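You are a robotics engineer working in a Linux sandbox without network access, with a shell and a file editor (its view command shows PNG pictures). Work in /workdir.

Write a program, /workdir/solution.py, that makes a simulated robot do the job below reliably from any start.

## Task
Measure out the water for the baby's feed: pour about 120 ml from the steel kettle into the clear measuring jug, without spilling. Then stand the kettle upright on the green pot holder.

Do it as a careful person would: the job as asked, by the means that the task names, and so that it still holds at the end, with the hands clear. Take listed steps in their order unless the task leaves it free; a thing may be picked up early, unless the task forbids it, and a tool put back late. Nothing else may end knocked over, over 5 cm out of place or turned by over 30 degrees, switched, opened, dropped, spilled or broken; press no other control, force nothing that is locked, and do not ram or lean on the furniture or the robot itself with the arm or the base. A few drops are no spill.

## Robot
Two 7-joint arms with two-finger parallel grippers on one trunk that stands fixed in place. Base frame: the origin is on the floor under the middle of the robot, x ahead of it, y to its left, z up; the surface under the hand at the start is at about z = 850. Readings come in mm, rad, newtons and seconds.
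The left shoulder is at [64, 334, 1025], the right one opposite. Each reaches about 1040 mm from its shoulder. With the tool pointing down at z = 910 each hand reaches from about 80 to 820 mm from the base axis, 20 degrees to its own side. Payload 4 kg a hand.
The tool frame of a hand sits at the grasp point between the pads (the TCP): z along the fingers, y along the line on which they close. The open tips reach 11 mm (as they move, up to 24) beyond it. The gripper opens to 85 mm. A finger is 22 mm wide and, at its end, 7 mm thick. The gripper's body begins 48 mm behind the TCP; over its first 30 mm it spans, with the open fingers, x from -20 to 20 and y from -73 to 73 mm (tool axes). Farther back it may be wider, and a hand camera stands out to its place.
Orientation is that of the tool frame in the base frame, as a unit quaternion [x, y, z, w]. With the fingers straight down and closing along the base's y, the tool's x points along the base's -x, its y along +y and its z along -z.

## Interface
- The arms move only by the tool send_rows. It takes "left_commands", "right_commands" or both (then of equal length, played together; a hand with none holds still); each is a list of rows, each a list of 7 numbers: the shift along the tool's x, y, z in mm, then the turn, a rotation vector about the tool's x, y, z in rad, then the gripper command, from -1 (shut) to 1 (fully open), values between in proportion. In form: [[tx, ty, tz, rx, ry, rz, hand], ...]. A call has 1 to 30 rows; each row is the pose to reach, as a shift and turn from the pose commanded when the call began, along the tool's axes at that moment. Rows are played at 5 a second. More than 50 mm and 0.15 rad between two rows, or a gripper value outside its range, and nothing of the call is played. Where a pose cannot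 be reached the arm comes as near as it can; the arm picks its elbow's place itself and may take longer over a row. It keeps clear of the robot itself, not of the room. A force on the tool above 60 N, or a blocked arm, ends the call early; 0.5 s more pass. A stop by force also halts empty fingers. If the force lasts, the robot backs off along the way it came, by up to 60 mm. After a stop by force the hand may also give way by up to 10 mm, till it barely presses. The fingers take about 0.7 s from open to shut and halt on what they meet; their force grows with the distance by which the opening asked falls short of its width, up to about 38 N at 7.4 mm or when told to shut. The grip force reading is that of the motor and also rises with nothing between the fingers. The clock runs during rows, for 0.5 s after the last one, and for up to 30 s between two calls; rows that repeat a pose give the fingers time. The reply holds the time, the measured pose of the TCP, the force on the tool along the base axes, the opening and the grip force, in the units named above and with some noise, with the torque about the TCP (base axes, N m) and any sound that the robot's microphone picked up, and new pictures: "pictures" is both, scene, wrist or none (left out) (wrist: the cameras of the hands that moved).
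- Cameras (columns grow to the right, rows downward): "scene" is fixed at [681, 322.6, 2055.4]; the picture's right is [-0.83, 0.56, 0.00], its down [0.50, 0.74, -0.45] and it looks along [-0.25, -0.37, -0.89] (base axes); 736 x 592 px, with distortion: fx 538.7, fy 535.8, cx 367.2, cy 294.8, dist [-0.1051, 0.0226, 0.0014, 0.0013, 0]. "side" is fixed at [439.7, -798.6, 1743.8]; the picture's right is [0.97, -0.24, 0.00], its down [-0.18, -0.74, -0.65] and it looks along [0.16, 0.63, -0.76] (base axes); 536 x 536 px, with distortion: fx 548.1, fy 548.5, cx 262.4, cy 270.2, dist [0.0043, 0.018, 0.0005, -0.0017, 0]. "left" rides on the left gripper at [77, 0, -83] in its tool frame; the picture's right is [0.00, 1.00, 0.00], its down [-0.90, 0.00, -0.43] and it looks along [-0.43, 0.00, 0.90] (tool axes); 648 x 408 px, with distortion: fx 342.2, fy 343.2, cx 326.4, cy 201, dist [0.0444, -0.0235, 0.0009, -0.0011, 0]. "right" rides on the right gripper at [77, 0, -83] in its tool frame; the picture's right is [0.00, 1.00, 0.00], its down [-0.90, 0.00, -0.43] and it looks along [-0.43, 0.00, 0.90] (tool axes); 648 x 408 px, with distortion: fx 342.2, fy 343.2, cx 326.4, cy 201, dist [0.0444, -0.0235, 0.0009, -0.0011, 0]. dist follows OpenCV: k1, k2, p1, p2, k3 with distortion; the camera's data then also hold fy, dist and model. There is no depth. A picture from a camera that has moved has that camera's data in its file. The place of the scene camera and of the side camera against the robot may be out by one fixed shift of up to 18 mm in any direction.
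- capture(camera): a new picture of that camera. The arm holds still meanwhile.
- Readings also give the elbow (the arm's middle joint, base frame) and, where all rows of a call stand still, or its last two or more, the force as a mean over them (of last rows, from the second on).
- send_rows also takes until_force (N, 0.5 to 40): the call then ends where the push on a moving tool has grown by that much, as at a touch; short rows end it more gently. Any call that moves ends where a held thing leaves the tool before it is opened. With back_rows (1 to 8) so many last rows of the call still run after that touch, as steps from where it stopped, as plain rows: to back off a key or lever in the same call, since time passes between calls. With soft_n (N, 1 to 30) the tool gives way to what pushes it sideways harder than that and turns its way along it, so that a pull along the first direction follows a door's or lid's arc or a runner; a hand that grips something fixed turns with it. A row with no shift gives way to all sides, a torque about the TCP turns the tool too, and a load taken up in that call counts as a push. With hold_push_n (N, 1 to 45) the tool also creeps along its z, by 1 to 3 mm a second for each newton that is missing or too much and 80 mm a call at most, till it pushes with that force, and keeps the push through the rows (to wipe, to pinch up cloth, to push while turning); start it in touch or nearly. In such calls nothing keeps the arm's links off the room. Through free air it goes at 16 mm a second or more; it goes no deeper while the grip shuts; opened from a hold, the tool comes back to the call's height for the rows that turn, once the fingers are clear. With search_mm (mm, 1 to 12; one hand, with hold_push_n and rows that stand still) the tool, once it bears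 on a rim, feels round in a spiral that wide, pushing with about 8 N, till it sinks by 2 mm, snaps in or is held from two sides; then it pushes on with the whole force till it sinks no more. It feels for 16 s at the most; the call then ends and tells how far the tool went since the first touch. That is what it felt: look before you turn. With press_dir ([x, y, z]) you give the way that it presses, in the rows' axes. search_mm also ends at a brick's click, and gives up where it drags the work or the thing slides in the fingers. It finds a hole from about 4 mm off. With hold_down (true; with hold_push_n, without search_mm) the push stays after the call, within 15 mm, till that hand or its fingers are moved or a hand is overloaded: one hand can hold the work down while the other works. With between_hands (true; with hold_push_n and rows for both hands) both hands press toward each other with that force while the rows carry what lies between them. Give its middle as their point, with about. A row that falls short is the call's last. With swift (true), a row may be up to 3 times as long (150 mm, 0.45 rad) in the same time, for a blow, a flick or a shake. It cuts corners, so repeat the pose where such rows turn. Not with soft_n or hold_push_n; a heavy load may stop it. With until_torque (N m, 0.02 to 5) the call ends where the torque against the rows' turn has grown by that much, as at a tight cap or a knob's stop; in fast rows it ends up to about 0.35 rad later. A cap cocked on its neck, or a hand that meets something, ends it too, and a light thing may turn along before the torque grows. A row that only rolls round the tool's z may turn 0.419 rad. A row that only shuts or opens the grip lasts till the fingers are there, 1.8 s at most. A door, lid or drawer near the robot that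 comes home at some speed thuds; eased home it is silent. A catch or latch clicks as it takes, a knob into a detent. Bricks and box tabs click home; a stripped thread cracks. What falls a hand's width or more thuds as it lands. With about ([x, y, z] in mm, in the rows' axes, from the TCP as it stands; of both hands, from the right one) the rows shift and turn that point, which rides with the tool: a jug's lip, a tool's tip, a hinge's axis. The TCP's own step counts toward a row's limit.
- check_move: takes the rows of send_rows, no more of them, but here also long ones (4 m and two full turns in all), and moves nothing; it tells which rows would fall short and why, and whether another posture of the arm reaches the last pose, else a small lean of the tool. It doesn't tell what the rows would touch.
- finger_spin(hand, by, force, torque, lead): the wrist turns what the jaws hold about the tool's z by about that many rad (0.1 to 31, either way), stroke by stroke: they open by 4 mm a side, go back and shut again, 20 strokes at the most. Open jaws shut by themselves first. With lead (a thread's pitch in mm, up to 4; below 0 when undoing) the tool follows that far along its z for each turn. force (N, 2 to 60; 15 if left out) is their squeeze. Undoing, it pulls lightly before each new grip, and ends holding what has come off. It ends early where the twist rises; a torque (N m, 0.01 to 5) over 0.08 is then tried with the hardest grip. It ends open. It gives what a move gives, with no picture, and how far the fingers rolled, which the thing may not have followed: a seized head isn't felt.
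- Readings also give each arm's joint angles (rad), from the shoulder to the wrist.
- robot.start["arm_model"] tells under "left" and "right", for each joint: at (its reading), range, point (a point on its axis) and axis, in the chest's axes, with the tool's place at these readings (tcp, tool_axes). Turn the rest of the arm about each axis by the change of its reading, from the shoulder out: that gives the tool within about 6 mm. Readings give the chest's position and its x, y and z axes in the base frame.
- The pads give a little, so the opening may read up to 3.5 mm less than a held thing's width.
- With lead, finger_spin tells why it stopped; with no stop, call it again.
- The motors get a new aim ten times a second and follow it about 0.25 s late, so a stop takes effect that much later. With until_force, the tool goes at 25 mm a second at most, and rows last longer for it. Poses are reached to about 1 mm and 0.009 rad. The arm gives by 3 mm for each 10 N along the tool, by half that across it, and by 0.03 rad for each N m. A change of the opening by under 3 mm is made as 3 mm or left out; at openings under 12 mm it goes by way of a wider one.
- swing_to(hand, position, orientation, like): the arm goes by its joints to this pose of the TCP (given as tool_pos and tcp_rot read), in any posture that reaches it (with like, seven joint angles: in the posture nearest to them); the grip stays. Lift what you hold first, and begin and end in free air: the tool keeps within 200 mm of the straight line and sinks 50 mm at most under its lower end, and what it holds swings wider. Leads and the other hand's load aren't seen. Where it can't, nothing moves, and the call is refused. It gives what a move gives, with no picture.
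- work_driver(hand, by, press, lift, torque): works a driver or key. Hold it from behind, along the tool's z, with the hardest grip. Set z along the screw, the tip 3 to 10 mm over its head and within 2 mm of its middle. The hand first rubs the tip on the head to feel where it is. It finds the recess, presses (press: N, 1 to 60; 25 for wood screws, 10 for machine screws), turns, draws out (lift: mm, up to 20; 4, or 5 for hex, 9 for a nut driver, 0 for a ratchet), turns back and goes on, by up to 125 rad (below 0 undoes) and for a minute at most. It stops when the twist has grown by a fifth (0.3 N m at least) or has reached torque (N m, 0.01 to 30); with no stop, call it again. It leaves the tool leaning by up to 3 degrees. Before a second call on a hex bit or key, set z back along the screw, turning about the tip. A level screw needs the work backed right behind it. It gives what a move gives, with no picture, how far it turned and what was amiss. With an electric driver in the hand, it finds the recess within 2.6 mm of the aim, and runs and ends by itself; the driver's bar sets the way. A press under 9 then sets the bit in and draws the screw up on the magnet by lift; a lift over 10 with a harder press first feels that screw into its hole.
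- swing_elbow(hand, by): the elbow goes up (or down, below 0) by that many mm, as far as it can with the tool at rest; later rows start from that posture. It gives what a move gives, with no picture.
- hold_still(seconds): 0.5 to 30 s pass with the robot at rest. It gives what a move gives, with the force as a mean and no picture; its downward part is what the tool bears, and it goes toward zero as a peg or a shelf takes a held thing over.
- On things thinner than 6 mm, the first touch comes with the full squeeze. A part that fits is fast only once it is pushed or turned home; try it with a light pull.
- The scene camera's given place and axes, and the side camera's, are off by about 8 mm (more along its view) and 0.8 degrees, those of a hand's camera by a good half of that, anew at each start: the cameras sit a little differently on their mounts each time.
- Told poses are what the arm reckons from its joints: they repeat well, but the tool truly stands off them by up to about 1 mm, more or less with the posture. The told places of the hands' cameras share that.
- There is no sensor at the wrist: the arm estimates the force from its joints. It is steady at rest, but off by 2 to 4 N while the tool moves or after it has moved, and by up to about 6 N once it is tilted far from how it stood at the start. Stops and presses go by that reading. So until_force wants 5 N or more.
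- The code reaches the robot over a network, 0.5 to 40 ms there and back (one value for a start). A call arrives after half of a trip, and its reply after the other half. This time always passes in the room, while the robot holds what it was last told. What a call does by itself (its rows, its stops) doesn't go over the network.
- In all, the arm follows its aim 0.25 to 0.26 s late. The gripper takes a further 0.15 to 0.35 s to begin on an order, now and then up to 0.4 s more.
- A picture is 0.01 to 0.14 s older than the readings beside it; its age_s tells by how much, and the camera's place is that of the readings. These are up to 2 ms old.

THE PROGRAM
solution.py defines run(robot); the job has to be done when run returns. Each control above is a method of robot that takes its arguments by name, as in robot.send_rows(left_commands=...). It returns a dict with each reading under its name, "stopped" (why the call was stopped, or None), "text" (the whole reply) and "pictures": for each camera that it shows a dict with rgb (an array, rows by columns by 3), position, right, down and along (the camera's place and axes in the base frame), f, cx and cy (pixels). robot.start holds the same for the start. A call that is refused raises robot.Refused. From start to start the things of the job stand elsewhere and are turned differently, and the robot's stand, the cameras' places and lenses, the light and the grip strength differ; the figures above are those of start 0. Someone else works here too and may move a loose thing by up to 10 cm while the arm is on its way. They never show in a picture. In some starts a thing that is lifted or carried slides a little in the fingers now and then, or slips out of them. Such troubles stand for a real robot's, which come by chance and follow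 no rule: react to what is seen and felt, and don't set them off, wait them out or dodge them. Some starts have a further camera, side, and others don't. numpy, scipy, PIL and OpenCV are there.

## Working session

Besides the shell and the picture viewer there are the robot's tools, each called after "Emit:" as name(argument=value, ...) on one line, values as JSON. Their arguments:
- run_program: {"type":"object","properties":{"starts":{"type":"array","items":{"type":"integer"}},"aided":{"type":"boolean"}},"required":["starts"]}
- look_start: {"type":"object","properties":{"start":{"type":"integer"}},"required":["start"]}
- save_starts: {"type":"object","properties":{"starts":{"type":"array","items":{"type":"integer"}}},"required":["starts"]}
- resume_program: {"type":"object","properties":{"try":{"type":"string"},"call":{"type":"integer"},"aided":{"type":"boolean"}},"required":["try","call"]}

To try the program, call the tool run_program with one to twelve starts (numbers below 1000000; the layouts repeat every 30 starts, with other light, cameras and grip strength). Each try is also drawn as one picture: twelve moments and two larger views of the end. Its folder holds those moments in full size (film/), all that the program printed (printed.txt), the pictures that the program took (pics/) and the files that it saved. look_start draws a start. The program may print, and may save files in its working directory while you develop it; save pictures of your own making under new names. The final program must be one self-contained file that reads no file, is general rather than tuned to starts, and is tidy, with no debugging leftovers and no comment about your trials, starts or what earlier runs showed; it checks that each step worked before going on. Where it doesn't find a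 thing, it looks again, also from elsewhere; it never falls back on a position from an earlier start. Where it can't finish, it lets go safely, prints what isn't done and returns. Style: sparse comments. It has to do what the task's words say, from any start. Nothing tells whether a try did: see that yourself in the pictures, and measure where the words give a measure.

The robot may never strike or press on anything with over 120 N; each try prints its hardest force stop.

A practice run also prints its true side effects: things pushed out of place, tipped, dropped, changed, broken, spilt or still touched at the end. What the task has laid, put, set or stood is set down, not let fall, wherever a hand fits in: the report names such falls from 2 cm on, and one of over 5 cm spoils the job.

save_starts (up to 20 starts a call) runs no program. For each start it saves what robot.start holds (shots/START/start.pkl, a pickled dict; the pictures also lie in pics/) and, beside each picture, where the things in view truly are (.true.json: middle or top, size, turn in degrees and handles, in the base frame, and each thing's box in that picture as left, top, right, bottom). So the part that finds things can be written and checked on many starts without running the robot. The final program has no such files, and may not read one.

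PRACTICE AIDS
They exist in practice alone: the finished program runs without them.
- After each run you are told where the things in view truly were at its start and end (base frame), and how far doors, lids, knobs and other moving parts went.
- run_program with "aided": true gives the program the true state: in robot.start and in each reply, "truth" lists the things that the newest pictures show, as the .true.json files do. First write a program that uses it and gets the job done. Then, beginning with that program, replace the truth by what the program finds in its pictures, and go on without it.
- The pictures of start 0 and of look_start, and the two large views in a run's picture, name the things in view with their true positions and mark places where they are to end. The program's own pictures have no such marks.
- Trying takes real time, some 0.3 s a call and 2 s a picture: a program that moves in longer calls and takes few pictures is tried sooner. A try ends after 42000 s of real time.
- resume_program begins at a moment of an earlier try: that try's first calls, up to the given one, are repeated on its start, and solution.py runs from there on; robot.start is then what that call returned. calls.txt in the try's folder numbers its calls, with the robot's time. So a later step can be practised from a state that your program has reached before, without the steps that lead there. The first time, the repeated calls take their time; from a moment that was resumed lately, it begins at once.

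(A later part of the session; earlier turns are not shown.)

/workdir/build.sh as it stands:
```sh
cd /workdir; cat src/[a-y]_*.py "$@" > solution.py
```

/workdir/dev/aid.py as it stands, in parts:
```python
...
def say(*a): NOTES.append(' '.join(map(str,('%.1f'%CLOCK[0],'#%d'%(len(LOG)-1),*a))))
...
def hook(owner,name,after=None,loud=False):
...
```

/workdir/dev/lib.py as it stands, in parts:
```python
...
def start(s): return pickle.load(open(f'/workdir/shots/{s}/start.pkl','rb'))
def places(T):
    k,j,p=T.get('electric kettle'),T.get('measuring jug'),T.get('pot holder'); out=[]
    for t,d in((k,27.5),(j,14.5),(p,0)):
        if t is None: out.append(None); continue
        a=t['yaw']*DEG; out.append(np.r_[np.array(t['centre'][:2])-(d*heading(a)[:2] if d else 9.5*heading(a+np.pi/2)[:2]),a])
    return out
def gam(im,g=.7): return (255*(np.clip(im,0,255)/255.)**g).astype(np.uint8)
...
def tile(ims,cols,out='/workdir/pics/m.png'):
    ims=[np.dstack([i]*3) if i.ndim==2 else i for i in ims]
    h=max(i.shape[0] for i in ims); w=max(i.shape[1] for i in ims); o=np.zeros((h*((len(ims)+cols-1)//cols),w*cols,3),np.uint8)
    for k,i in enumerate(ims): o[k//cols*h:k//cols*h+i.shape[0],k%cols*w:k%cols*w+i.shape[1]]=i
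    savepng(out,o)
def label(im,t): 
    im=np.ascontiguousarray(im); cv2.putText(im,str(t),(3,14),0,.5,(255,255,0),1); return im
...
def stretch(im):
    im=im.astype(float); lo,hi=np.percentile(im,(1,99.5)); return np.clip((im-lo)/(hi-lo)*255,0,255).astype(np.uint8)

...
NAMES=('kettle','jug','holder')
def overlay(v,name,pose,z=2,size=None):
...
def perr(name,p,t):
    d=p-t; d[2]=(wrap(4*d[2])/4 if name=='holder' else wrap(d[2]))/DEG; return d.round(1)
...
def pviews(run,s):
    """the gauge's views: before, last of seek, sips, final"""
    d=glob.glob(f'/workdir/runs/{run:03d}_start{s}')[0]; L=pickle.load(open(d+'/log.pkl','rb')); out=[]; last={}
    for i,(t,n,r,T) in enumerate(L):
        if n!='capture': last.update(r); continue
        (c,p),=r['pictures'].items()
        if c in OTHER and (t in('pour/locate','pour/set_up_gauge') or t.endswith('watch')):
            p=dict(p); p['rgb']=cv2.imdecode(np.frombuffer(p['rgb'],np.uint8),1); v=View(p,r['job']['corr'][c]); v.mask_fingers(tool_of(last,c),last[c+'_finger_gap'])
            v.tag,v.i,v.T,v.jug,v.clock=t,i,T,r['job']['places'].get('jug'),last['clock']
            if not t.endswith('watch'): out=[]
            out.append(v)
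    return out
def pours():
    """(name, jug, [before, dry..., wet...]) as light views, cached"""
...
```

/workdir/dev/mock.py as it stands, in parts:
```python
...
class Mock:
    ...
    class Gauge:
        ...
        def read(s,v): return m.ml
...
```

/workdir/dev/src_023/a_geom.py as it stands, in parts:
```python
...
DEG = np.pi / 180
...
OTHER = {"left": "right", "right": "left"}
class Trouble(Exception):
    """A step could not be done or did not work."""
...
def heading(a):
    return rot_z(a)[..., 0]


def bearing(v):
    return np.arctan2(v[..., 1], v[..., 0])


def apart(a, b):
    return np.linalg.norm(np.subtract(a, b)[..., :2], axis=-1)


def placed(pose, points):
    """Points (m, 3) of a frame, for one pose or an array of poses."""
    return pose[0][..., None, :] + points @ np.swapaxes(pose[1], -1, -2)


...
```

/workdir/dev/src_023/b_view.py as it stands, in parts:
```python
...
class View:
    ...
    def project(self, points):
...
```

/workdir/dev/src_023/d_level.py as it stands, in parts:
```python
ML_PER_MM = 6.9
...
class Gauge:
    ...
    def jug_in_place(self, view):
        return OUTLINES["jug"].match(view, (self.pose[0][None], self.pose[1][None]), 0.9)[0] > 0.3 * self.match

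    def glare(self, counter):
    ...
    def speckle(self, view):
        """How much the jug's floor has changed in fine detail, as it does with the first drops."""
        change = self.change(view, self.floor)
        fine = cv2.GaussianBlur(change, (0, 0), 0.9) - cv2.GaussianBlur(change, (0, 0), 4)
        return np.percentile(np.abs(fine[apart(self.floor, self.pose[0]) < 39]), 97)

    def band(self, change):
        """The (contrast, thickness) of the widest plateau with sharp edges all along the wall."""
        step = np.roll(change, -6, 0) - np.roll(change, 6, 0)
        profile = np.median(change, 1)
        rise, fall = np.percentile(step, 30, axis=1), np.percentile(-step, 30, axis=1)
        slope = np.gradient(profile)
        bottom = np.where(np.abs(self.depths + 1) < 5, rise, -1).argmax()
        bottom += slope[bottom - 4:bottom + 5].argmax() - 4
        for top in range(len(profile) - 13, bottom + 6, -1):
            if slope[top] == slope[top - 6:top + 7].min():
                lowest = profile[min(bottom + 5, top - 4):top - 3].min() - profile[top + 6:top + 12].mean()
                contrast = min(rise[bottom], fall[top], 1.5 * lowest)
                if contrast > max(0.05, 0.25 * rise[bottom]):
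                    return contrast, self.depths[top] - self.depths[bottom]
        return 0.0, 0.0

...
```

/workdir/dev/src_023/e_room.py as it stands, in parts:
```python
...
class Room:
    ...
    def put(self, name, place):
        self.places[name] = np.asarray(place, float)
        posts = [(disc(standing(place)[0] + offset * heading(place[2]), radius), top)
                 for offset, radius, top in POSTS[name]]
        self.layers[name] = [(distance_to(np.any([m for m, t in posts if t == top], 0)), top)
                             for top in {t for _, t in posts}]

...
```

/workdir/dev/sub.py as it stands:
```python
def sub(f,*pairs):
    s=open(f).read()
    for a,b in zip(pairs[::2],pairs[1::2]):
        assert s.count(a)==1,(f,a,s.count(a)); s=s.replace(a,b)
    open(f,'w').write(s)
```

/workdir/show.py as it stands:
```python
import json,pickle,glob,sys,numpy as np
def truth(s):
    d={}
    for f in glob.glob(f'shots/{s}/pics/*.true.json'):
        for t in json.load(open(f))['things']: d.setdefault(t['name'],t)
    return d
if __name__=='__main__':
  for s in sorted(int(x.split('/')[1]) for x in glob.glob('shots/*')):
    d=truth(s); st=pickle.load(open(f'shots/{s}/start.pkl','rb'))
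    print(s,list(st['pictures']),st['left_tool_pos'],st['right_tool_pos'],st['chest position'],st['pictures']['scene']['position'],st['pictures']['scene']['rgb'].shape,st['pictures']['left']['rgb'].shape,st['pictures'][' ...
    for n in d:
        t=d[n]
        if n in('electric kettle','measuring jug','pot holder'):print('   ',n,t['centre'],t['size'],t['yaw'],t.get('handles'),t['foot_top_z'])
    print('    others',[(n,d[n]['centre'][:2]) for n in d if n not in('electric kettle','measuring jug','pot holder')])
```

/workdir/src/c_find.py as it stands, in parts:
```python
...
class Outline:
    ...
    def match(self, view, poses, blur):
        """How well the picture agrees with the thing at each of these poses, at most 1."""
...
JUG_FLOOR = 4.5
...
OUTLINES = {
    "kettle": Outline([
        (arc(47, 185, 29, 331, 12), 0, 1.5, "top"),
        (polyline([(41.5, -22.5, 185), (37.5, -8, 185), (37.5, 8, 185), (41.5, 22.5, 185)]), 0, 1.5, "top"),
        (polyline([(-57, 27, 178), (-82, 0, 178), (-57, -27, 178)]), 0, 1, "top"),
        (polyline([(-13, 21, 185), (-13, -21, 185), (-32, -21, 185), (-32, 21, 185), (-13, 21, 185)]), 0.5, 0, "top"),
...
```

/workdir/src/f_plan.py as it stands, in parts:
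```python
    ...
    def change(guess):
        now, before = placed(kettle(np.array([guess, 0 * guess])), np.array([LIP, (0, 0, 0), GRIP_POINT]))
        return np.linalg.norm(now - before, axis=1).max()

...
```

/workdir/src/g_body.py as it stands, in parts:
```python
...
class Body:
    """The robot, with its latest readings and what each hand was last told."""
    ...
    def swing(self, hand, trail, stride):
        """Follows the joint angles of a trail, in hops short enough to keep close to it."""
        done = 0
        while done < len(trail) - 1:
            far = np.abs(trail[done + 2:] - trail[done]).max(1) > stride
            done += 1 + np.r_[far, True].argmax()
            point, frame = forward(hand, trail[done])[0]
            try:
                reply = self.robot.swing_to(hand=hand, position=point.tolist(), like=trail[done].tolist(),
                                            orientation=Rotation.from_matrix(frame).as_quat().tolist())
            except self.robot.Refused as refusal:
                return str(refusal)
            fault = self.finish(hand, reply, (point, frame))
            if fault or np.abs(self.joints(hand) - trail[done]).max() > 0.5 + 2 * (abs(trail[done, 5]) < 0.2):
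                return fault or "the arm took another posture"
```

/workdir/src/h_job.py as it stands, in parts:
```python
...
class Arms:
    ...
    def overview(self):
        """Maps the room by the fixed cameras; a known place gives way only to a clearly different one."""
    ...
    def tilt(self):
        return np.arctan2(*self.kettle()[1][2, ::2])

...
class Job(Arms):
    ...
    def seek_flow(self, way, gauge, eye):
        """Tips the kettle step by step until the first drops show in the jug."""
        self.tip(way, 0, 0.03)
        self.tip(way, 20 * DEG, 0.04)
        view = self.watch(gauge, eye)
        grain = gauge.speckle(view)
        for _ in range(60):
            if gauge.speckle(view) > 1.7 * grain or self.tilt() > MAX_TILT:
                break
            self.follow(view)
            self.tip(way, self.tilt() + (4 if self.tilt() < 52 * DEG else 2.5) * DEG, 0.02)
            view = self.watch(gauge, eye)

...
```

```bash
cd /workdir; export OMP_NUM_THREADS=1; for d in runs/024_*; do echo "${d#*start}: $(grep READ $d/notes.txt | awk '{printf "%s@%.0f ",$4,$7}') | $(grep -E '> (take|tow|put_a|back|give)|TROUBLE|SWING|REFUSED' $d/notes.txt | awk '{printf "%s ",$4}')"; done
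cat > dev/bands.py <<'EOF'
exec(open('/workdir/dev/lib.py').read())
ims=[]
for name,jug,W in pours():
    if not name.startswith(sys.argv[1]+'/'): continue
    g=Gauge(W[0],jug,0); v=W[-1]; ml=g.read(v); foot=g.pose[0]
    a=bearing(v.eye-foot)+np.arange(-60,60,.75)*DEG; z=np.arange(40,-6,-.25)
    P=foot+(46.5+.07*(z[:,None,None]-JUG_FLOOR))*heading(a)+z[:,None,None]*Z; uv=v.project(P).astype(np.float32)
    pair=stretch(np.hstack([cv2.remap(x.rgb,uv[...,0],uv[...,1],cv2.INTER_CUBIC) for x in (W[0],v)]))
    for d in (0,120/ML_PER_MM): r=int((40-JUG_FLOOR-d)*4); pair[r,155:172]=(255,0,0); pair[r,-10:]=(255,0,0)
    ims.append(label(np.pad(pair,((0,4),(0,6),(0,0))),'%s %.0f'%(name,ml or -1)))
tile(ims,3)
EOF
python dev/bands.py 24
```

```text
108: -1@37 -1@39 -1@40 -1@42 -1@44 -1@46 -1@48 -1@50 -1@52 -1@53 -1@55 -1@57 -1@59 -1@61 -1@63 -1@65 45@66 67@68 95@69 116@68 116@68 116@2 112@2  | take_kettle put_aside take_kettle 
109: -1@60 -1@62 41@64 72@65 104@66 112@65 122@65 122@65 121@3 122@3  | take_kettle put_aside take_kettle 
110: -1@66 41@68 52@67 78@68 104@69 121@69 117@69 114@-0 117@-0  | take_kettle 
111: -1@65 31@66 69@68 102@69 116@67 112@67 124@67 133@67 128@-0 124@-0  | take_kettle tow_kettle take_kettle 
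113: -1@62 24@64 62@63 91@65 98@65 105@64 110@64 122@64 122@64 122@1 122@1  | take_kettle put_aside take_kettle 
114: -1@60 -1@61 31@63 62@65 90@66 119@67 117@67 117@2 117@2  | take_kettle 
90: -1@61 36@63 69@65 100@66 116@66 116@66 117@0 117@0  | take_kettle tow_kettle take_kettle 
91: -1@62 -1@62 -1@63 43@65 74@67 104@68 121@68 121@68 116@2 121@2  | take_kettle put_aside take_kettle 
94: -1@60 -1@62 -1@64 81@65 114@66 109@66 122@66 124@66 126@-0 124@-0  | take_kettle 
96: -1@64 59@66 98@67 119@67 119@67 117@1 116@1  | take_kettle tow_kettle take_kettle 
97: -1@36 -1@37 -1@39 -1@41 -1@43 -1@44 -1@46 -1@48 -1@50 -1@52 -1@54 -1@56 -1@58 -1@60 -1@61 -1@63 -1@65 53@67 85@68 109@69 119@69 119@69 119@3 119@3  | take_kettle tow_kettle take_kettle put_aside take_kettle 
99: -1@29 -1@31 -1@33 -1@35 -1@36 -1@38 -1@40 -1@42 -1@41 -1@46 -1@47 -1@49 -1@51 -1@53 -1@55 -1@57 -1@59 -1@61 -1@62 -1@64 -1@66 48@68 71@69 93@74 107@70 124@70 121@70 121@0 122@0  | take_kettle put_aside take_kettle 
```

View /workdir/pics/m.png

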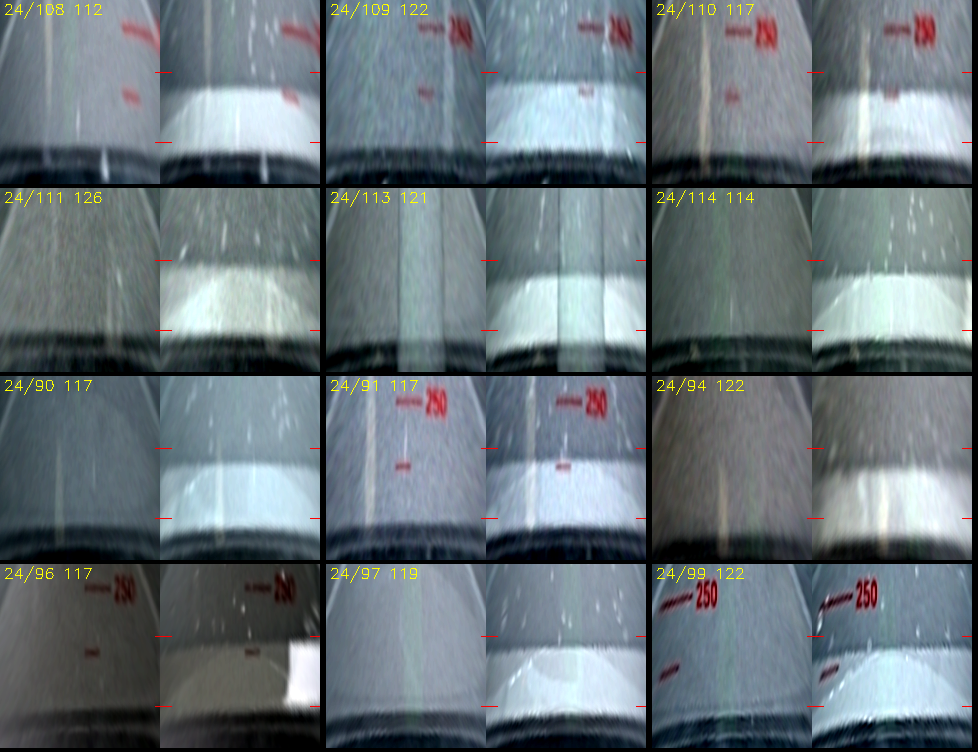

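```bash
cd /workdir; export OMP_NUM_THREADS=1; ls runs/024_start94 runs/024_start94/film | head -30; cat > /tmp/a.py <<'EOF'
exec(open('/workdir/dev/lib.py').read())
ims=[]
for name,jug,W in pours():
    if name not in ('24/94','24/96','24/111','23/82'): continue
    g=Gauge(W[0],jug,0); R=[g.read(v) for v in W]; k=[i for i,r in enumerate(R) if r][0]
    for v,r in list(zip(W,R))[k-2:k+3]:
        c=cv2.GaussianBlur(g.change(v,g.wall),(0,0),1.5); im=np.clip(128+c[::-1]*300,0,255).astype(np.uint8); im=np.dstack([cv2.resize(im,(190,180))]*3).copy()
        p=np.median(c,1)[::-1]; cv2.polylines(im,[np.c_[60+p*250,np.arange(180)].astype(np.int32)],False,(255,0,0))
        ims.append(label(np.pad(im,((0,3),(0,3),(0,0))),'%s %.0f'%(name,r or -1)))
tile(ims,5)
EOF
python /tmp/a.py
```

```text
runs/024_start94:
calls.txt
film
film.png
log.pkl
notes.txt
pics
pour.pkl
printed.txt
solution.py

runs/024_start94/film:
00_0s.png
01_46s.png
02_69s.png
03_114s.png
04_147s.png
05_163s.png
06_187s.png
07_200s.png
08_229s.png
09_289s.png
10_302s.png
11_340s.png
```

View /workdir/pics/m.png

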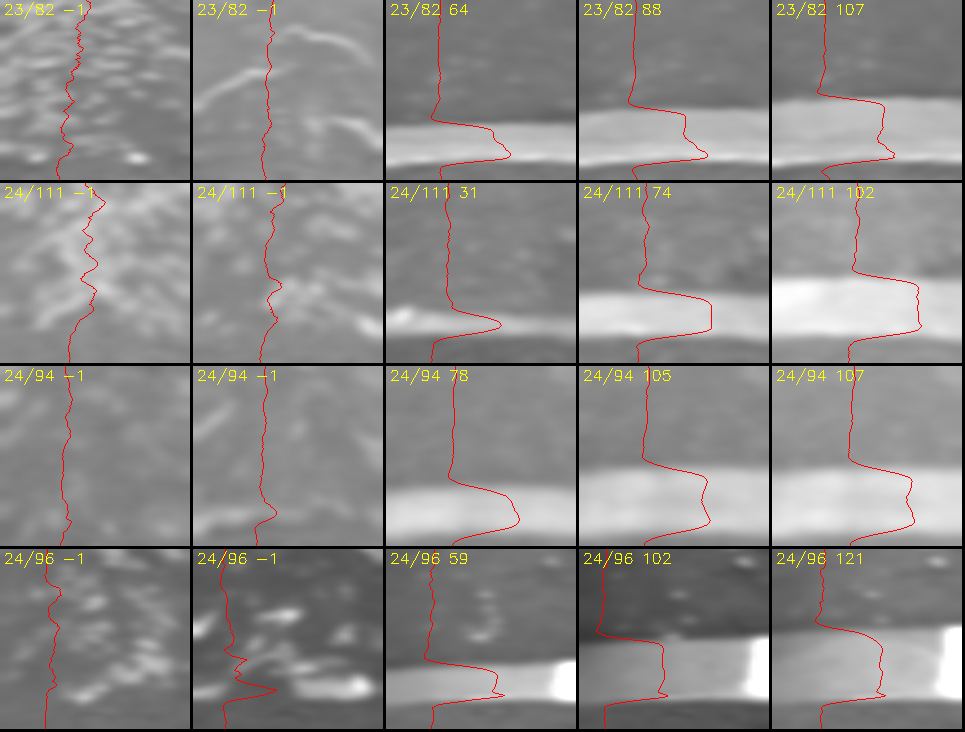

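```bash
cd /workdir; export OMP_NUM_THREADS=1; cat > dev/gauge.py <<'EOF'
exec(open('/workdir/dev/lib.py').read())
M=[];S=[];o=[]
for name,jug,W in pours():
    g=Gauge(W[0],jug,0); R=[g.read(v) or -1 for v in W]
    if name[:2]>='23' and R[-1]>0: M.append(np.mean(R[-3:])); S.append(np.std(R[-3:]))
    if len(sys.argv)>1 and name[:2]>=sys.argv[1]: print(name,*['%.0f'%r for r in R if r>0])
print('mean %.1f sd %.1f range %.0f-%.0f jitter %.2f max %.1f'%(np.mean(M),np.std(M),min(M),max(M),np.mean(S),max(S)))
EOF
python dev/gauge.py; python - <<'EOF'
exec(open('dev/sub.py').read())
sub('src/d_level.py','''    def band(self, change):''','''    def edge(self, slope, row):
        rows = slice(row - 5, row + 6)
        return np.average(self.depths[rows], weights=np.maximum(slope[rows], 1e-6) ** 2)

    def band(self, change):''','self.depths[top] - self.depths[bottom]','self.edge(-slope, top) - self.edge(slope, bottom)')
EOF
python dev/gauge.py 24
cat > dev/ends.py <<'EOF'
exec(open('/workdir/dev/lib.py').read())
ims=[]
for d in sorted(glob.glob(f'/workdir/runs/{sys.argv[1]}_*')):
    im=cv2.imread(sorted(glob.glob(d+'/film/*'))[-1])[...,::-1]; ims.append(label(cv2.resize(im,None,fx=400/im.shape[1],fy=400/im.shape[1],interpolation=cv2.INTER_AREA),d.split('start')[-1]))
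tile(ims,3)
EOF
python dev/ends.py 024
```

```text
mean 121.4 sd 4.5 range 112-130 jitter 1.12 max 3.3
24/108 43 69 98 114 114 114 113
24/109 44 74 102 110 123 123 123 123
24/110 40 55 77 105 116 115 116 116
24/111 33 73 100 114 112 127 127 127 127
24/113 27 60 93 98 103 111 122 122 122 122
24/114 31 60 88 115 116 115 116
24/90 38 68 100 116 116 116 117
24/91 44 74 103 119 119 119 119
24/94 77 106 108 122 122 118 122
24/96 60 104 121 121 121 121
24/97 53 85 107 119 119 119 119
24/99 46 72 94 108 123 123 123 123
mean 121.7 sd 4.3 range 114-129 jitter 0.42 max 2.0
```

View /workdir/pics/m.png

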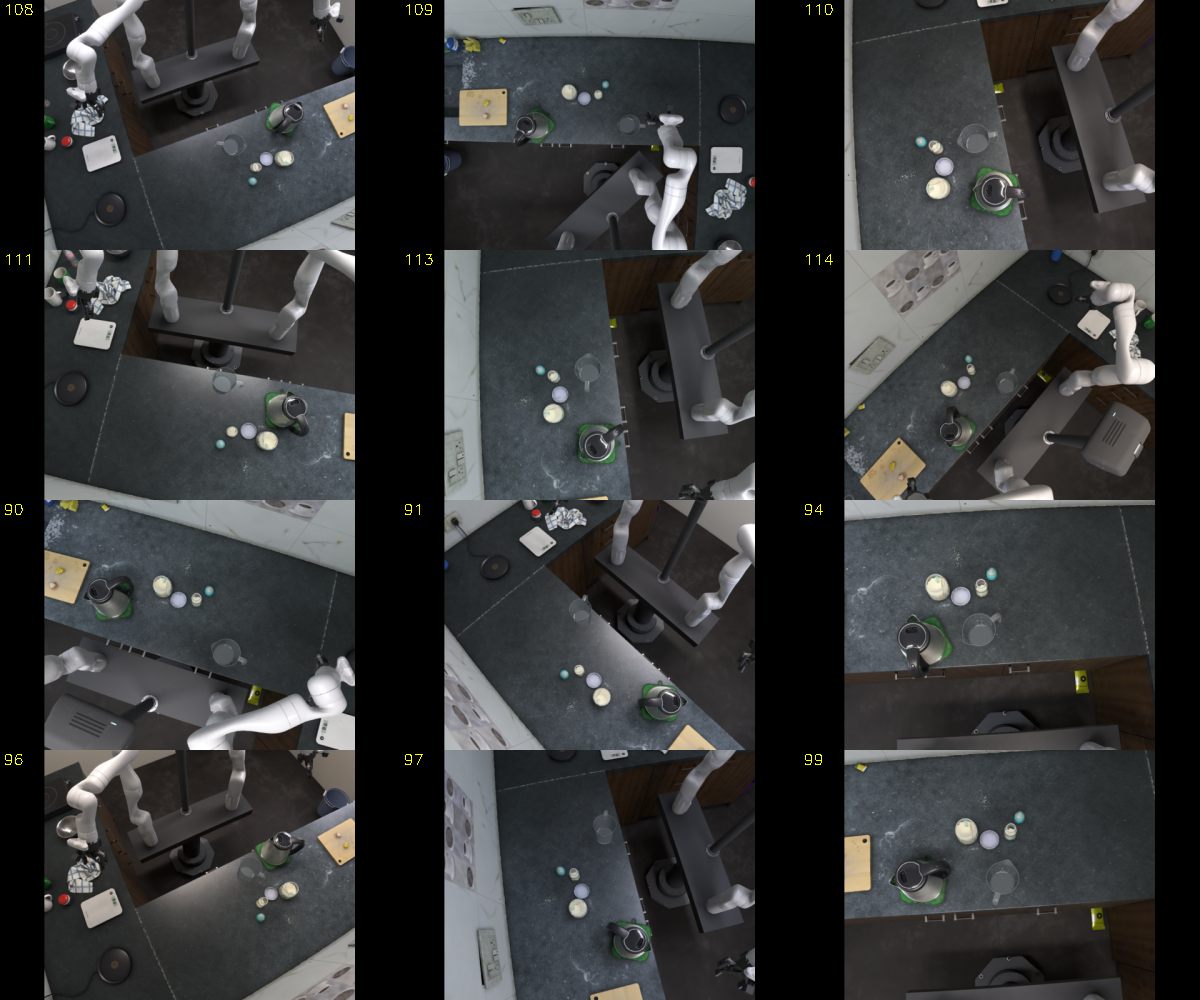

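Emit:
save_starts(starts=[1003,20417,35122,48870,51239,77004,104561,230987,318245,400016,512733,600458,654321,700129,765432,812390,876543,901234,950505,999998])

```text
shots/1003: start.pkl, pics/000_scene.true.json, pics/000_right.true.json, pics/000_left.true.json, pics/000_side.true.json
shots/20417: start.pkl, pics/000_scene.true.json, pics/000_right.true.json, pics/000_left.true.json, pics/000_side.true.json
shots/35122: start.pkl, pics/000_scene.true.json, pics/000_right.true.json, pics/000_left.true.json, pics/000_side.true.json
shots/48870: start.pkl, pics/000_scene.true.json, pics/000_right.true.json, pics/000_left.true.json, pics/000_side.true.json
shots/51239: start.pkl, pics/000_scene.true.json, pics/000_right.true.json, pics/000_left.true.json, pics/000_side.true.json
shots/77004: start.pkl, pics/000_scene.true.json, pics/000_right.true.json, pics/000_left.true.json, pics/000_side.true.json
shots/104561: start.pkl, pics/000_scene.true.json, pics/000_right.true.json, pics/000_left.true.json, pics/000_side.true.json
shots/230987: start.pkl, pics/000_scene.true.json, pics/000_right.true.json, pics/000_left.true.json, pics/000_side.true.json
shots/318245: start.pkl, pics/000_scene.true.json, pics/000_right.true.json, pics/000_left.true.json, pics/000_side.true.json
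shots/400016: start.pkl, pics/000_scene.true.json, pics/000_right.true.json, pics/000_left.true.json, pics/000_side.true.json
shots/512733: start.pkl, pics/000_scene.true.json, pics/000_right.true.json, pics/000_left.true.json, pics/000_side.true.json
shots/600458: start.pkl, pics/000_scene.true.json, pics/000_right.true.json, pics/000_left.true.json, pics/000_side.true.json
shots/654321: start.pkl, pics/000_scene.true.json, pics/000_right.true.json, pics/000_left.true.json, pics/000_side.true.json
shots/700129: start.pkl, pics/000_scene.true.json, pics/000_right.true.json, pics/000_left.true.json, pics/000_side.true.json
shots/765432: start.pkl, pics/000_scene.true.json, pics/000_right.true.json, pics/000_left.true.json, pics/000_side.true.json
shots/812390: start.pkl, pics/000_scene.true.json, pics/000_right.true.json, pics/000_left.true.json, pics/000_side.true.json
shots/876543: start.pkl, pics/000_scene.true.json, pics/000_right.true.json, pics/000_left.true.json, pics/000_side.true.json
shots/901234: start.pkl, pics/000_scene.true.json, pics/000_right.true.json, pics/000_left.true.json, pics/000_side.true.json
shots/950505: start.pkl, pics/000_scene.true.json, pics/000_right.true.json, pics/000_left.true.json, pics/000_side.true.json
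shots/999998: start.pkl, pics/000_scene.true.json, pics/000_right.true.json, pics/000_left.true.json, pics/000_side.true.json
```

```bash
cd /workdir; export OMP_NUM_THREADS=1; cat > dev/first.py <<'EOF'
exec(open('/workdir/dev/lib.py').read())
class R:
    def __init__(s,n,side):
        s.start=start(n)
        if not side: del s.start['pictures']['side']
    def capture(s,camera): return {'pictures':{camera:s.start['pictures'][camera]}}
for n in map(int,sys.argv[2:]):
    j=Job(R(n,sys.argv[1]=='all')); j.overview(); T=dict(zip(NAMES,places(truth(n)))); o=[]
    for k in NAMES:
        p=j.room.places.get(k); o.append('%s %s'%(k[0],'none' if p is None else 'notruth' if T[k] is None else '%.0f/%.0f'%(apart(p,T[k]),perr(k,p,T[k])[2])))
    print(n,n%30,*o,*([j.body.correction[h][:3].round() for h in OTHER] if sys.argv[1]=='all' else []),flush=True)
EOF
S="1003 20417 35122 48870 51239 77004 104561 230987 318245 400016 512733 600458 654321 700129 765432 812390 876543 901234 950505 999998"; (python dev/first.py all $S > /tmp/ta.txt 2>&1 & python dev/first.py noside $S > /tmp/tb.txt 2>&1; wait); paste /tmp/ta.txt <(cut -d' ' -f3- /tmp/tb.txt)
```

```text
1003 13 k 7/2 j 20/2 h 28/1 [ -2.  -0. -11.] [-1. -8. 10.]	k 7/2 j 20/2 h 28/1
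20417 17 k 17/1 j 18/88 h 17/0 [-4. -3.  4.] [ 6. -2. -5.]	k 17/1 j 18/88 h 17/0
35122 22 k 3/-1 j 2/1 h 5/0 [-5.  1. 13.] [-1.  3.  7.]	k 3/-1 j 2/1 h 5/0
48870 0 k 26/-0 j 22/1 h 29/1 [-1. -0. -0.] [-1. -0.  4.]	k 26/-0 j none h 29/1
51239 29 k 13/1 j 16/-1 h 19/-0 [1. 4. 0.] [-1. -1.  5.]	k 13/1 j 16/-1 h 19/-0
77004 24 k 16/0 j 12/-2 h 20/-0 [ 0. -2. -6.] [2. 3. 2.]	k 16/0 j none h 20/-0
104561 11 k 7/-2 j 6/-2 h 4/0 [1. 7. 6.] [-2.  0.  3.]	k 7/-2 j 6/-2 h 4/0
230987 17 k 13/0 j 15/-3 h 9/-0 [-1. -2.  4.] [-4.  1.  4.]	k 13/0 j 15/-3 h 9/-0
318245 5 k 24/0 j 26/-0 h 26/-0 [ 1. -2. -3.] [-1.  3.  6.]	k 24/0 j 26/-0 h 26/-0
400016 26 k 20/1 j 19/1 h 23/-0 [-2.  2.  2.] [-4.  0. -1.]	k 20/1 j 19/1 h 23/-0
512733 3 k 15/0 j 12/-0 h 8/0 [-6. -0.  1.] [-0. -2.  6.]	k 15/0 j 12/-0 h 8/0
600458 8 k 27/1 j 29/2 h 33/1 [-3.  1. -1.] [ 7.  6. -6.]	k 27/1 j 29/2 h 33/1
654321 21 k 10/-1 j 12/-1 h 10/1 [-4.  3. -8.] [-1.  2. -8.]	k 10/-1 j none h 10/1
700129 19 k 21/-2 j 19/1 h 31/0 [-1.  3. -1.] [  3.  -4. -10.]	k 21/-2 j 19/1 h 31/0
765432 12 k 18/-0 j 14/1 h 4/0 [-7. -0.  0.] [ 1. -5.  4.]	k 18/-0 j 14/1 h 4/0
812390 20 k 7/0 j 4/1 h 7/-1 [-0.  2. 14.] [-0.  1. -7.]	k 7/0 j 4/1 h 7/-1
876543 3 k 18/-0 j 22/-2 h 25/-0 [  1.   1. -10.] [ 0.  2. -4.]	k 18/-0 j 22/-2 h 25/-0
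901234 4 k 18/0 j 24/1 h 33/-0 [ 4.  1. -2.] [-2.  0. -1.]	k 18/0 j 24/1 h 33/-0
950505 15 k 33/2 j 11/-1 h 17/-0 [-2. -2.  5.] [ 1. -1. 16.]	k 33/2 j 11/-1 h 17/-0
999998 8 k 14/0 j 14/3 h 14/0 [3. 2. 4.] [  4.  -2. -10.]	k 14/0 j 14/3 h 14/0
```

```bash
cd /workdir; for d in runs/024_*; do echo "${d#*start}: stops $(grep -c STOP $d/notes.txt) | $(grep -E 'as seen|glare' $d/notes.txt | awk '{printf "%s ",($3=="as")?"seen "$5:"glare "$4}') | shut $(grep ' shut' $d/notes.txt | awk '{printf "%s/%s ",$4,$5}') | $(grep 'track\*' $d/notes.txt | sed 's/.*slip//; s/\].*//; s/\[//' | awk '{printf "%s,%s ",$2,$3}')"; done; grep -h "find locate" runs/024_*/notes.txt | awk '{k=$7" "($5==648?"hand":"fixed"); if(!(k in m)||$6<m[k])m[k]=$6; n[k]++; if($6<0.5)l[k]++} END{for(k in m)print k,n[k],"min",m[k],"below .5:",l[k]+0}'
```

```text
108: stops 2 | seen 0.78 glare 0.49  | shut 27.6/29.8 27.2/29.6  | 4,4 6,4 6,4 5,5 3,7 -1,3 4,0 
109: stops 2 | seen 0.84 glare 0.58  | shut 27.6/25.5 27.6/25.9  | 4,13 9,21 8,18 6,24 10,27 9,32 10,32 7,33 4,24 -1,7 -2,14 
110: stops 1 | seen 0.69 glare 0.44  | shut 26.7/36.9  | 4,6 5,8 6,7 8,6 12,10 14,17 
111: stops 1 | seen 0.33 glare 0.31  | shut 42.2/21.1 27.1/23.7  | 1,-1 -3,4 1,0 -2,2 -4,7 -4,8 -1,12 -4,16 
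113: stops 2 | seen 0.75 glare 0.45  | shut 27.4/21.6 27.8/21.8  | -1,5 3,7 2,9 3,13 1,16 3,19 3,22 4,20 6,22 9,20 
114: stops 1 | seen 0.87 glare 0.50  | shut 27.7/30.3  | -1,6 4,3 2,0 3,-2 5,4 
90: stops 1 | seen 0.63 glare 0.54  | shut 41.6/30.2 27.9/31.1  | 1,9 2,6 4,6 6,9 5,10 7,10 4,6 0,5 
91: stops 2 | seen 0.73 glare 0.51  | shut 27.5/21.4 27.5/20.0  | -1,6 6,6 7,7 5,8 6,10 4,12 1,3 
94: stops 1 | seen 0.64 glare 0.42  | shut 27.1/43.0  | 4,8 10,5 3,5 9,9 14,12 15,10 10,9 3,7 -3,6 -1,5 -1,8 
96: stops 1 | seen 0.43 glare 0.35  | shut 41.8/19.6 28.1/22.0  | -1,3 -3,6 -4,8 -3,9 -3,12 -2,8 
97: stops 2 | seen 0.68 glare 0.56  | shut 32.8/32.4 27.2/34.0 27.6/33.2  | -5,7 0,5 3,1 2,7 3,4 10,5 
99: stops 2 | seen 0.70 glare 0.50  | shut 27.6/26.7 27.3/27.9  | 0,4 3,2 4,2 4,5 4,4 4,3 
kettle hand 70 min 0.43 below .5: 3
holder hand 54 min 0.39 below .5: 12
holder fixed 17 min 0.28 below .5: 10
jug hand 21 min 0.72 below .5: 0
```

```bash
cd /workdir; export OMP_NUM_THREADS=1; cat > /tmp/a.py <<'EOF'
exec(open('/workdir/dev/lib.py').read())
for d in sorted(glob.glob('runs/02[34]_*')):
    run,s=int(d.split('/')[-1][:3]),int(d.split('start')[-1]); V=pviews(run,s); g=Gauge(V[0],V[-1].jug,0); S=[v for v in V if 'seek' in v.tag]
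    sp=np.array([g.speckle(v) for v in S]); m=min(OUTLINES['jug'].match(v,(g.pose[0][None],g.pose[1][None]),.9)[0]/g.match for v in V)
    print(s,len(S),[round(g.read(v)) for v in S if g.read(v)],(sp[-2:]/sp[0]).round(1),'%.2f'%m,end=' | ')
EOF
python /tmp/a.py
```

```text
63 19 [] [1.4 2.6] 0.73 | 65 19 [] [1.2 3.3] 0.80 | 70 21 [] [1.1 3.1] 0.76 | 71 8 [] [1.6 1.8] 0.65 | 72 21 [] [1. 5.] 0.77 | 74 21 [] [1.  3.2] 0.82 | 77 20 [] [1.  3.9] 0.80 | 79 22 [] [0.9 2.3] 0.97 | 82 19 [] [0.9 2.5] 0.77 | 85 20 [] [1.3 7.3] 0.76 | 88 18 [] [1.1 1.9] 0.70 | 89 18 [] [1.2 3.1] 0.84 | 108 9 [] [inf inf] 0.71 | 109 24 [] [inf inf] 0.86 | 110 21 [] [inf inf] 0.74 | 111 21 [] [inf inf] 0.37 | 113 23 [] [inf inf] 0.71 | 114 18 [] [inf inf] 0.79 | 90 21 [] [inf inf] 0.72 | 91 22 [] [inf inf] 0.79 | 94 18 [] [inf inf] 0.75 | 96 24 [] [inf inf] 0.39 | 97 9 [] [inf inf] 0.70 | 99 5 [] [inf inf] 0.80 | /tmp/a.py:5: RuntimeWarning: divide by zero encountered in divide
  print(s,len(S),[round(g.read(v)) for v in S if g.read(v)],(sp[-2:]/sp[0]).round(1),'%.2f'%m,end=' | ')
```

```bash
cd /workdir; export OMP_NUM_THREADS=1; sed -i "s|(t in('pour/locate','pour/set_up_gauge') or t.endswith('watch'))|t.endswith(('pour/locate','pour/set_up_gauge','watch'))|" dev/lib.py; rm runs/024_*/pour.pkl; cat > /tmp/a.py <<'EOF'
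exec(open('/workdir/dev/lib.py').read())
ims=[]
for s in (111,96):
    V=pviews(24,s); g=Gauge(V[0],V[-1].jug,0); M=[OUTLINES['jug'].match(v,(g.pose[0][None],g.pose[1][None]),.9)[0] for v in V]; k=np.argmin(M); print(s,np.array(M))
    a=overlay(V[0],'jug',g.pose,size=340); ims.append(a)
    for v in (V[0],V[k]):
        uv=v.project(placed(g.pose,OUTLINES['jug'].strokes.reshape(-1,3))); lo=np.maximum(uv.min(0)-15,0).astype(int); hi=(uv.max(0)+15).astype(int); z=340/max(hi-lo)
        ims.append(cv2.resize(gam(v.rgb)[lo[1]:hi[1],lo[0]:hi[0]],None,fx=z,fy=z,interpolation=cv2.INTER_CUBIC))
tile(ims,3)
EOF
python /tmp/a.py
```

```text
111 [0.33 0.34 0.32 0.33 0.39 0.33 0.35 0.34 0.33 0.35 0.34 0.33 0.33 0.32 0.34 0.33 0.33 0.33 0.34 0.33 0.31 0.26 0.28 0.33 0.23 0.15 0.12 0.14 0.14 0.15 0.15 0.17]
96 [0.43 0.41 0.36 0.41 0.35 0.33 0.37 0.35 0.36 0.34 0.37 0.35 0.36 0.36 0.4  0.39 0.4  0.38 0.37 0.38 0.37 0.34 0.35 0.35 0.35 0.35 0.28 0.15 0.17 0.17 0.21 0.23]
```

View /workdir/pics/m.png

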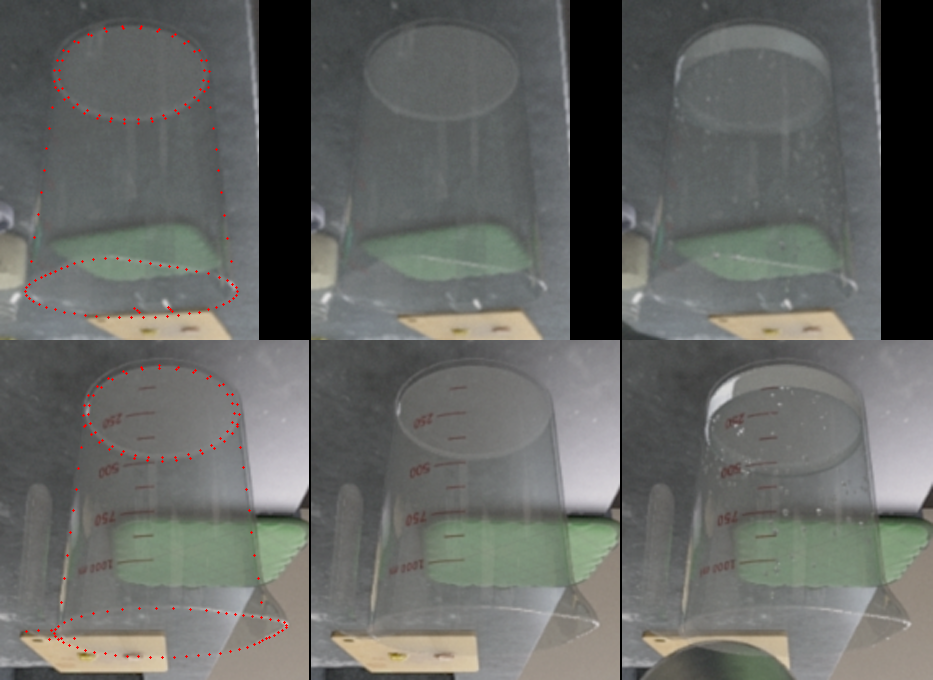

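```bash
cd /workdir; export OMP_NUM_THREADS=1; python - <<'EOF'
exec(open('dev/sub.py').read())
sub('src/d_level.py','''        return OUTLINES["jug"].match(view, (self.pose[0][None], self.pose[1][None]), 0.9)[0] > 0.3 * self.match
''','''        """Whether the jug's outline, or else the water that hides part of it, shows where it should."""
        match = OUTLINES["jug"].match(view, (self.pose[0][None], self.pose[1][None]), 0.9)[0]
        return match > 0.35 * self.match or (self.read(view) or 0) > self.ml + 40
''')
sub('src/h_job.py','1.7 * grain or self.tilt()','1.7 * grain or gauge.read(view) or self.tilt()')
EOF
cat > /tmp/a.py <<'EOF'
exec(open('/workdir/dev/lib.py').read())
import copy
rng=np.random.default_rng(0); res={10:[],20:[],40:[],80:[]}; low=[]
for name,jug,W in pours():
    if name<'23' or name=='23/79': continue
    g=Gauge(W[0],jug,0); assert all(g.jug_in_place(v) for v in W),name
    low.append(min(OUTLINES['jug'].match(v,(g.pose[0][None],g.pose[1][None]),.9)[0]/g.match for v in W if (g.read(v) or 0)<=40))
    for v in W[1:]:
        for d in res:
            w=copy.copy(v); w.eye=v.eye+d*heading(rng.uniform(0,7)); res[d].append(g.jug_in_place(w))
print({d:round(np.mean(r),3) for d,r in res.items()},np.sort(low)[:5])
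EOF
python /tmp/a.py; python dev/gauge.py
```

```text
{10: np.float64(0.187), 20: np.float64(0.075), 40: np.float64(0.018), 80: np.float64(0.0)} [0.7  0.75 0.79 0.81 0.81]
mean 122.0 sd 4.1 range 115-129 jitter 0.46 max 1.2
```

```bash
cd /workdir; export OMP_NUM_THREADS=1; cat > dev/mksab.py <<'EOF'
import pickle,sys
C=eval(sys.argv[1]); K={}
for n,c in C.items():
    p=pickle.load(open(f'/workdir/shots/{n}/start.pkl','rb'))['pictures']['scene']; K[(round(float(p['f']),1),round(float(p['position'][0])))]=c
open('/workdir/dev/sab.py','w').write('''

SAB=%r
CASE={}
def _shift(r,dt,j):
    for k in ('kettle','jug','holder'):
        if k in CASE: j.room.put(k,j.room.places[k]+CASE.pop(k)); say('SABOTAGE',k)
hook(Job,'orient',_shift)
_follow=Job.follow
def follow(s,view):
    _follow(s,view)
    if s.ml>CASE.get('cut',1e9): CASE.pop('cut'); say('SABOTAGE cut'); raise Trouble('test')
Job.follow=follow
_init=Body.__init__
def init(s,robot):
    _init(s,robot); p=robot.start['pictures']['scene']; CASE.update(SAB.get((round(float(p['f']),1),round(float(p['position'][0]))),{})); say('CASE',CASE)
    if CASE.get('noside'): s.fixed=['scene']
Body.__init__=init
'''%K)
EOF
python dev/mksab.py "{48870:dict(noside=1),77004:dict(noside=1),700129:dict(noside=1),1003:dict(kettle=(60,70,.4)),35122:dict(jug=(30,-80,.3)),400016:dict(holder=(40,80,.3)),600458:dict(jug=(0,-25,0),holder=(30,0,0),kettle=(-15,15,.1)),950505:dict(cut=50)}"; sh build.sh dev/aid.py dev/sab.py; python -c "import solution"
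```

```text
(no output)
```

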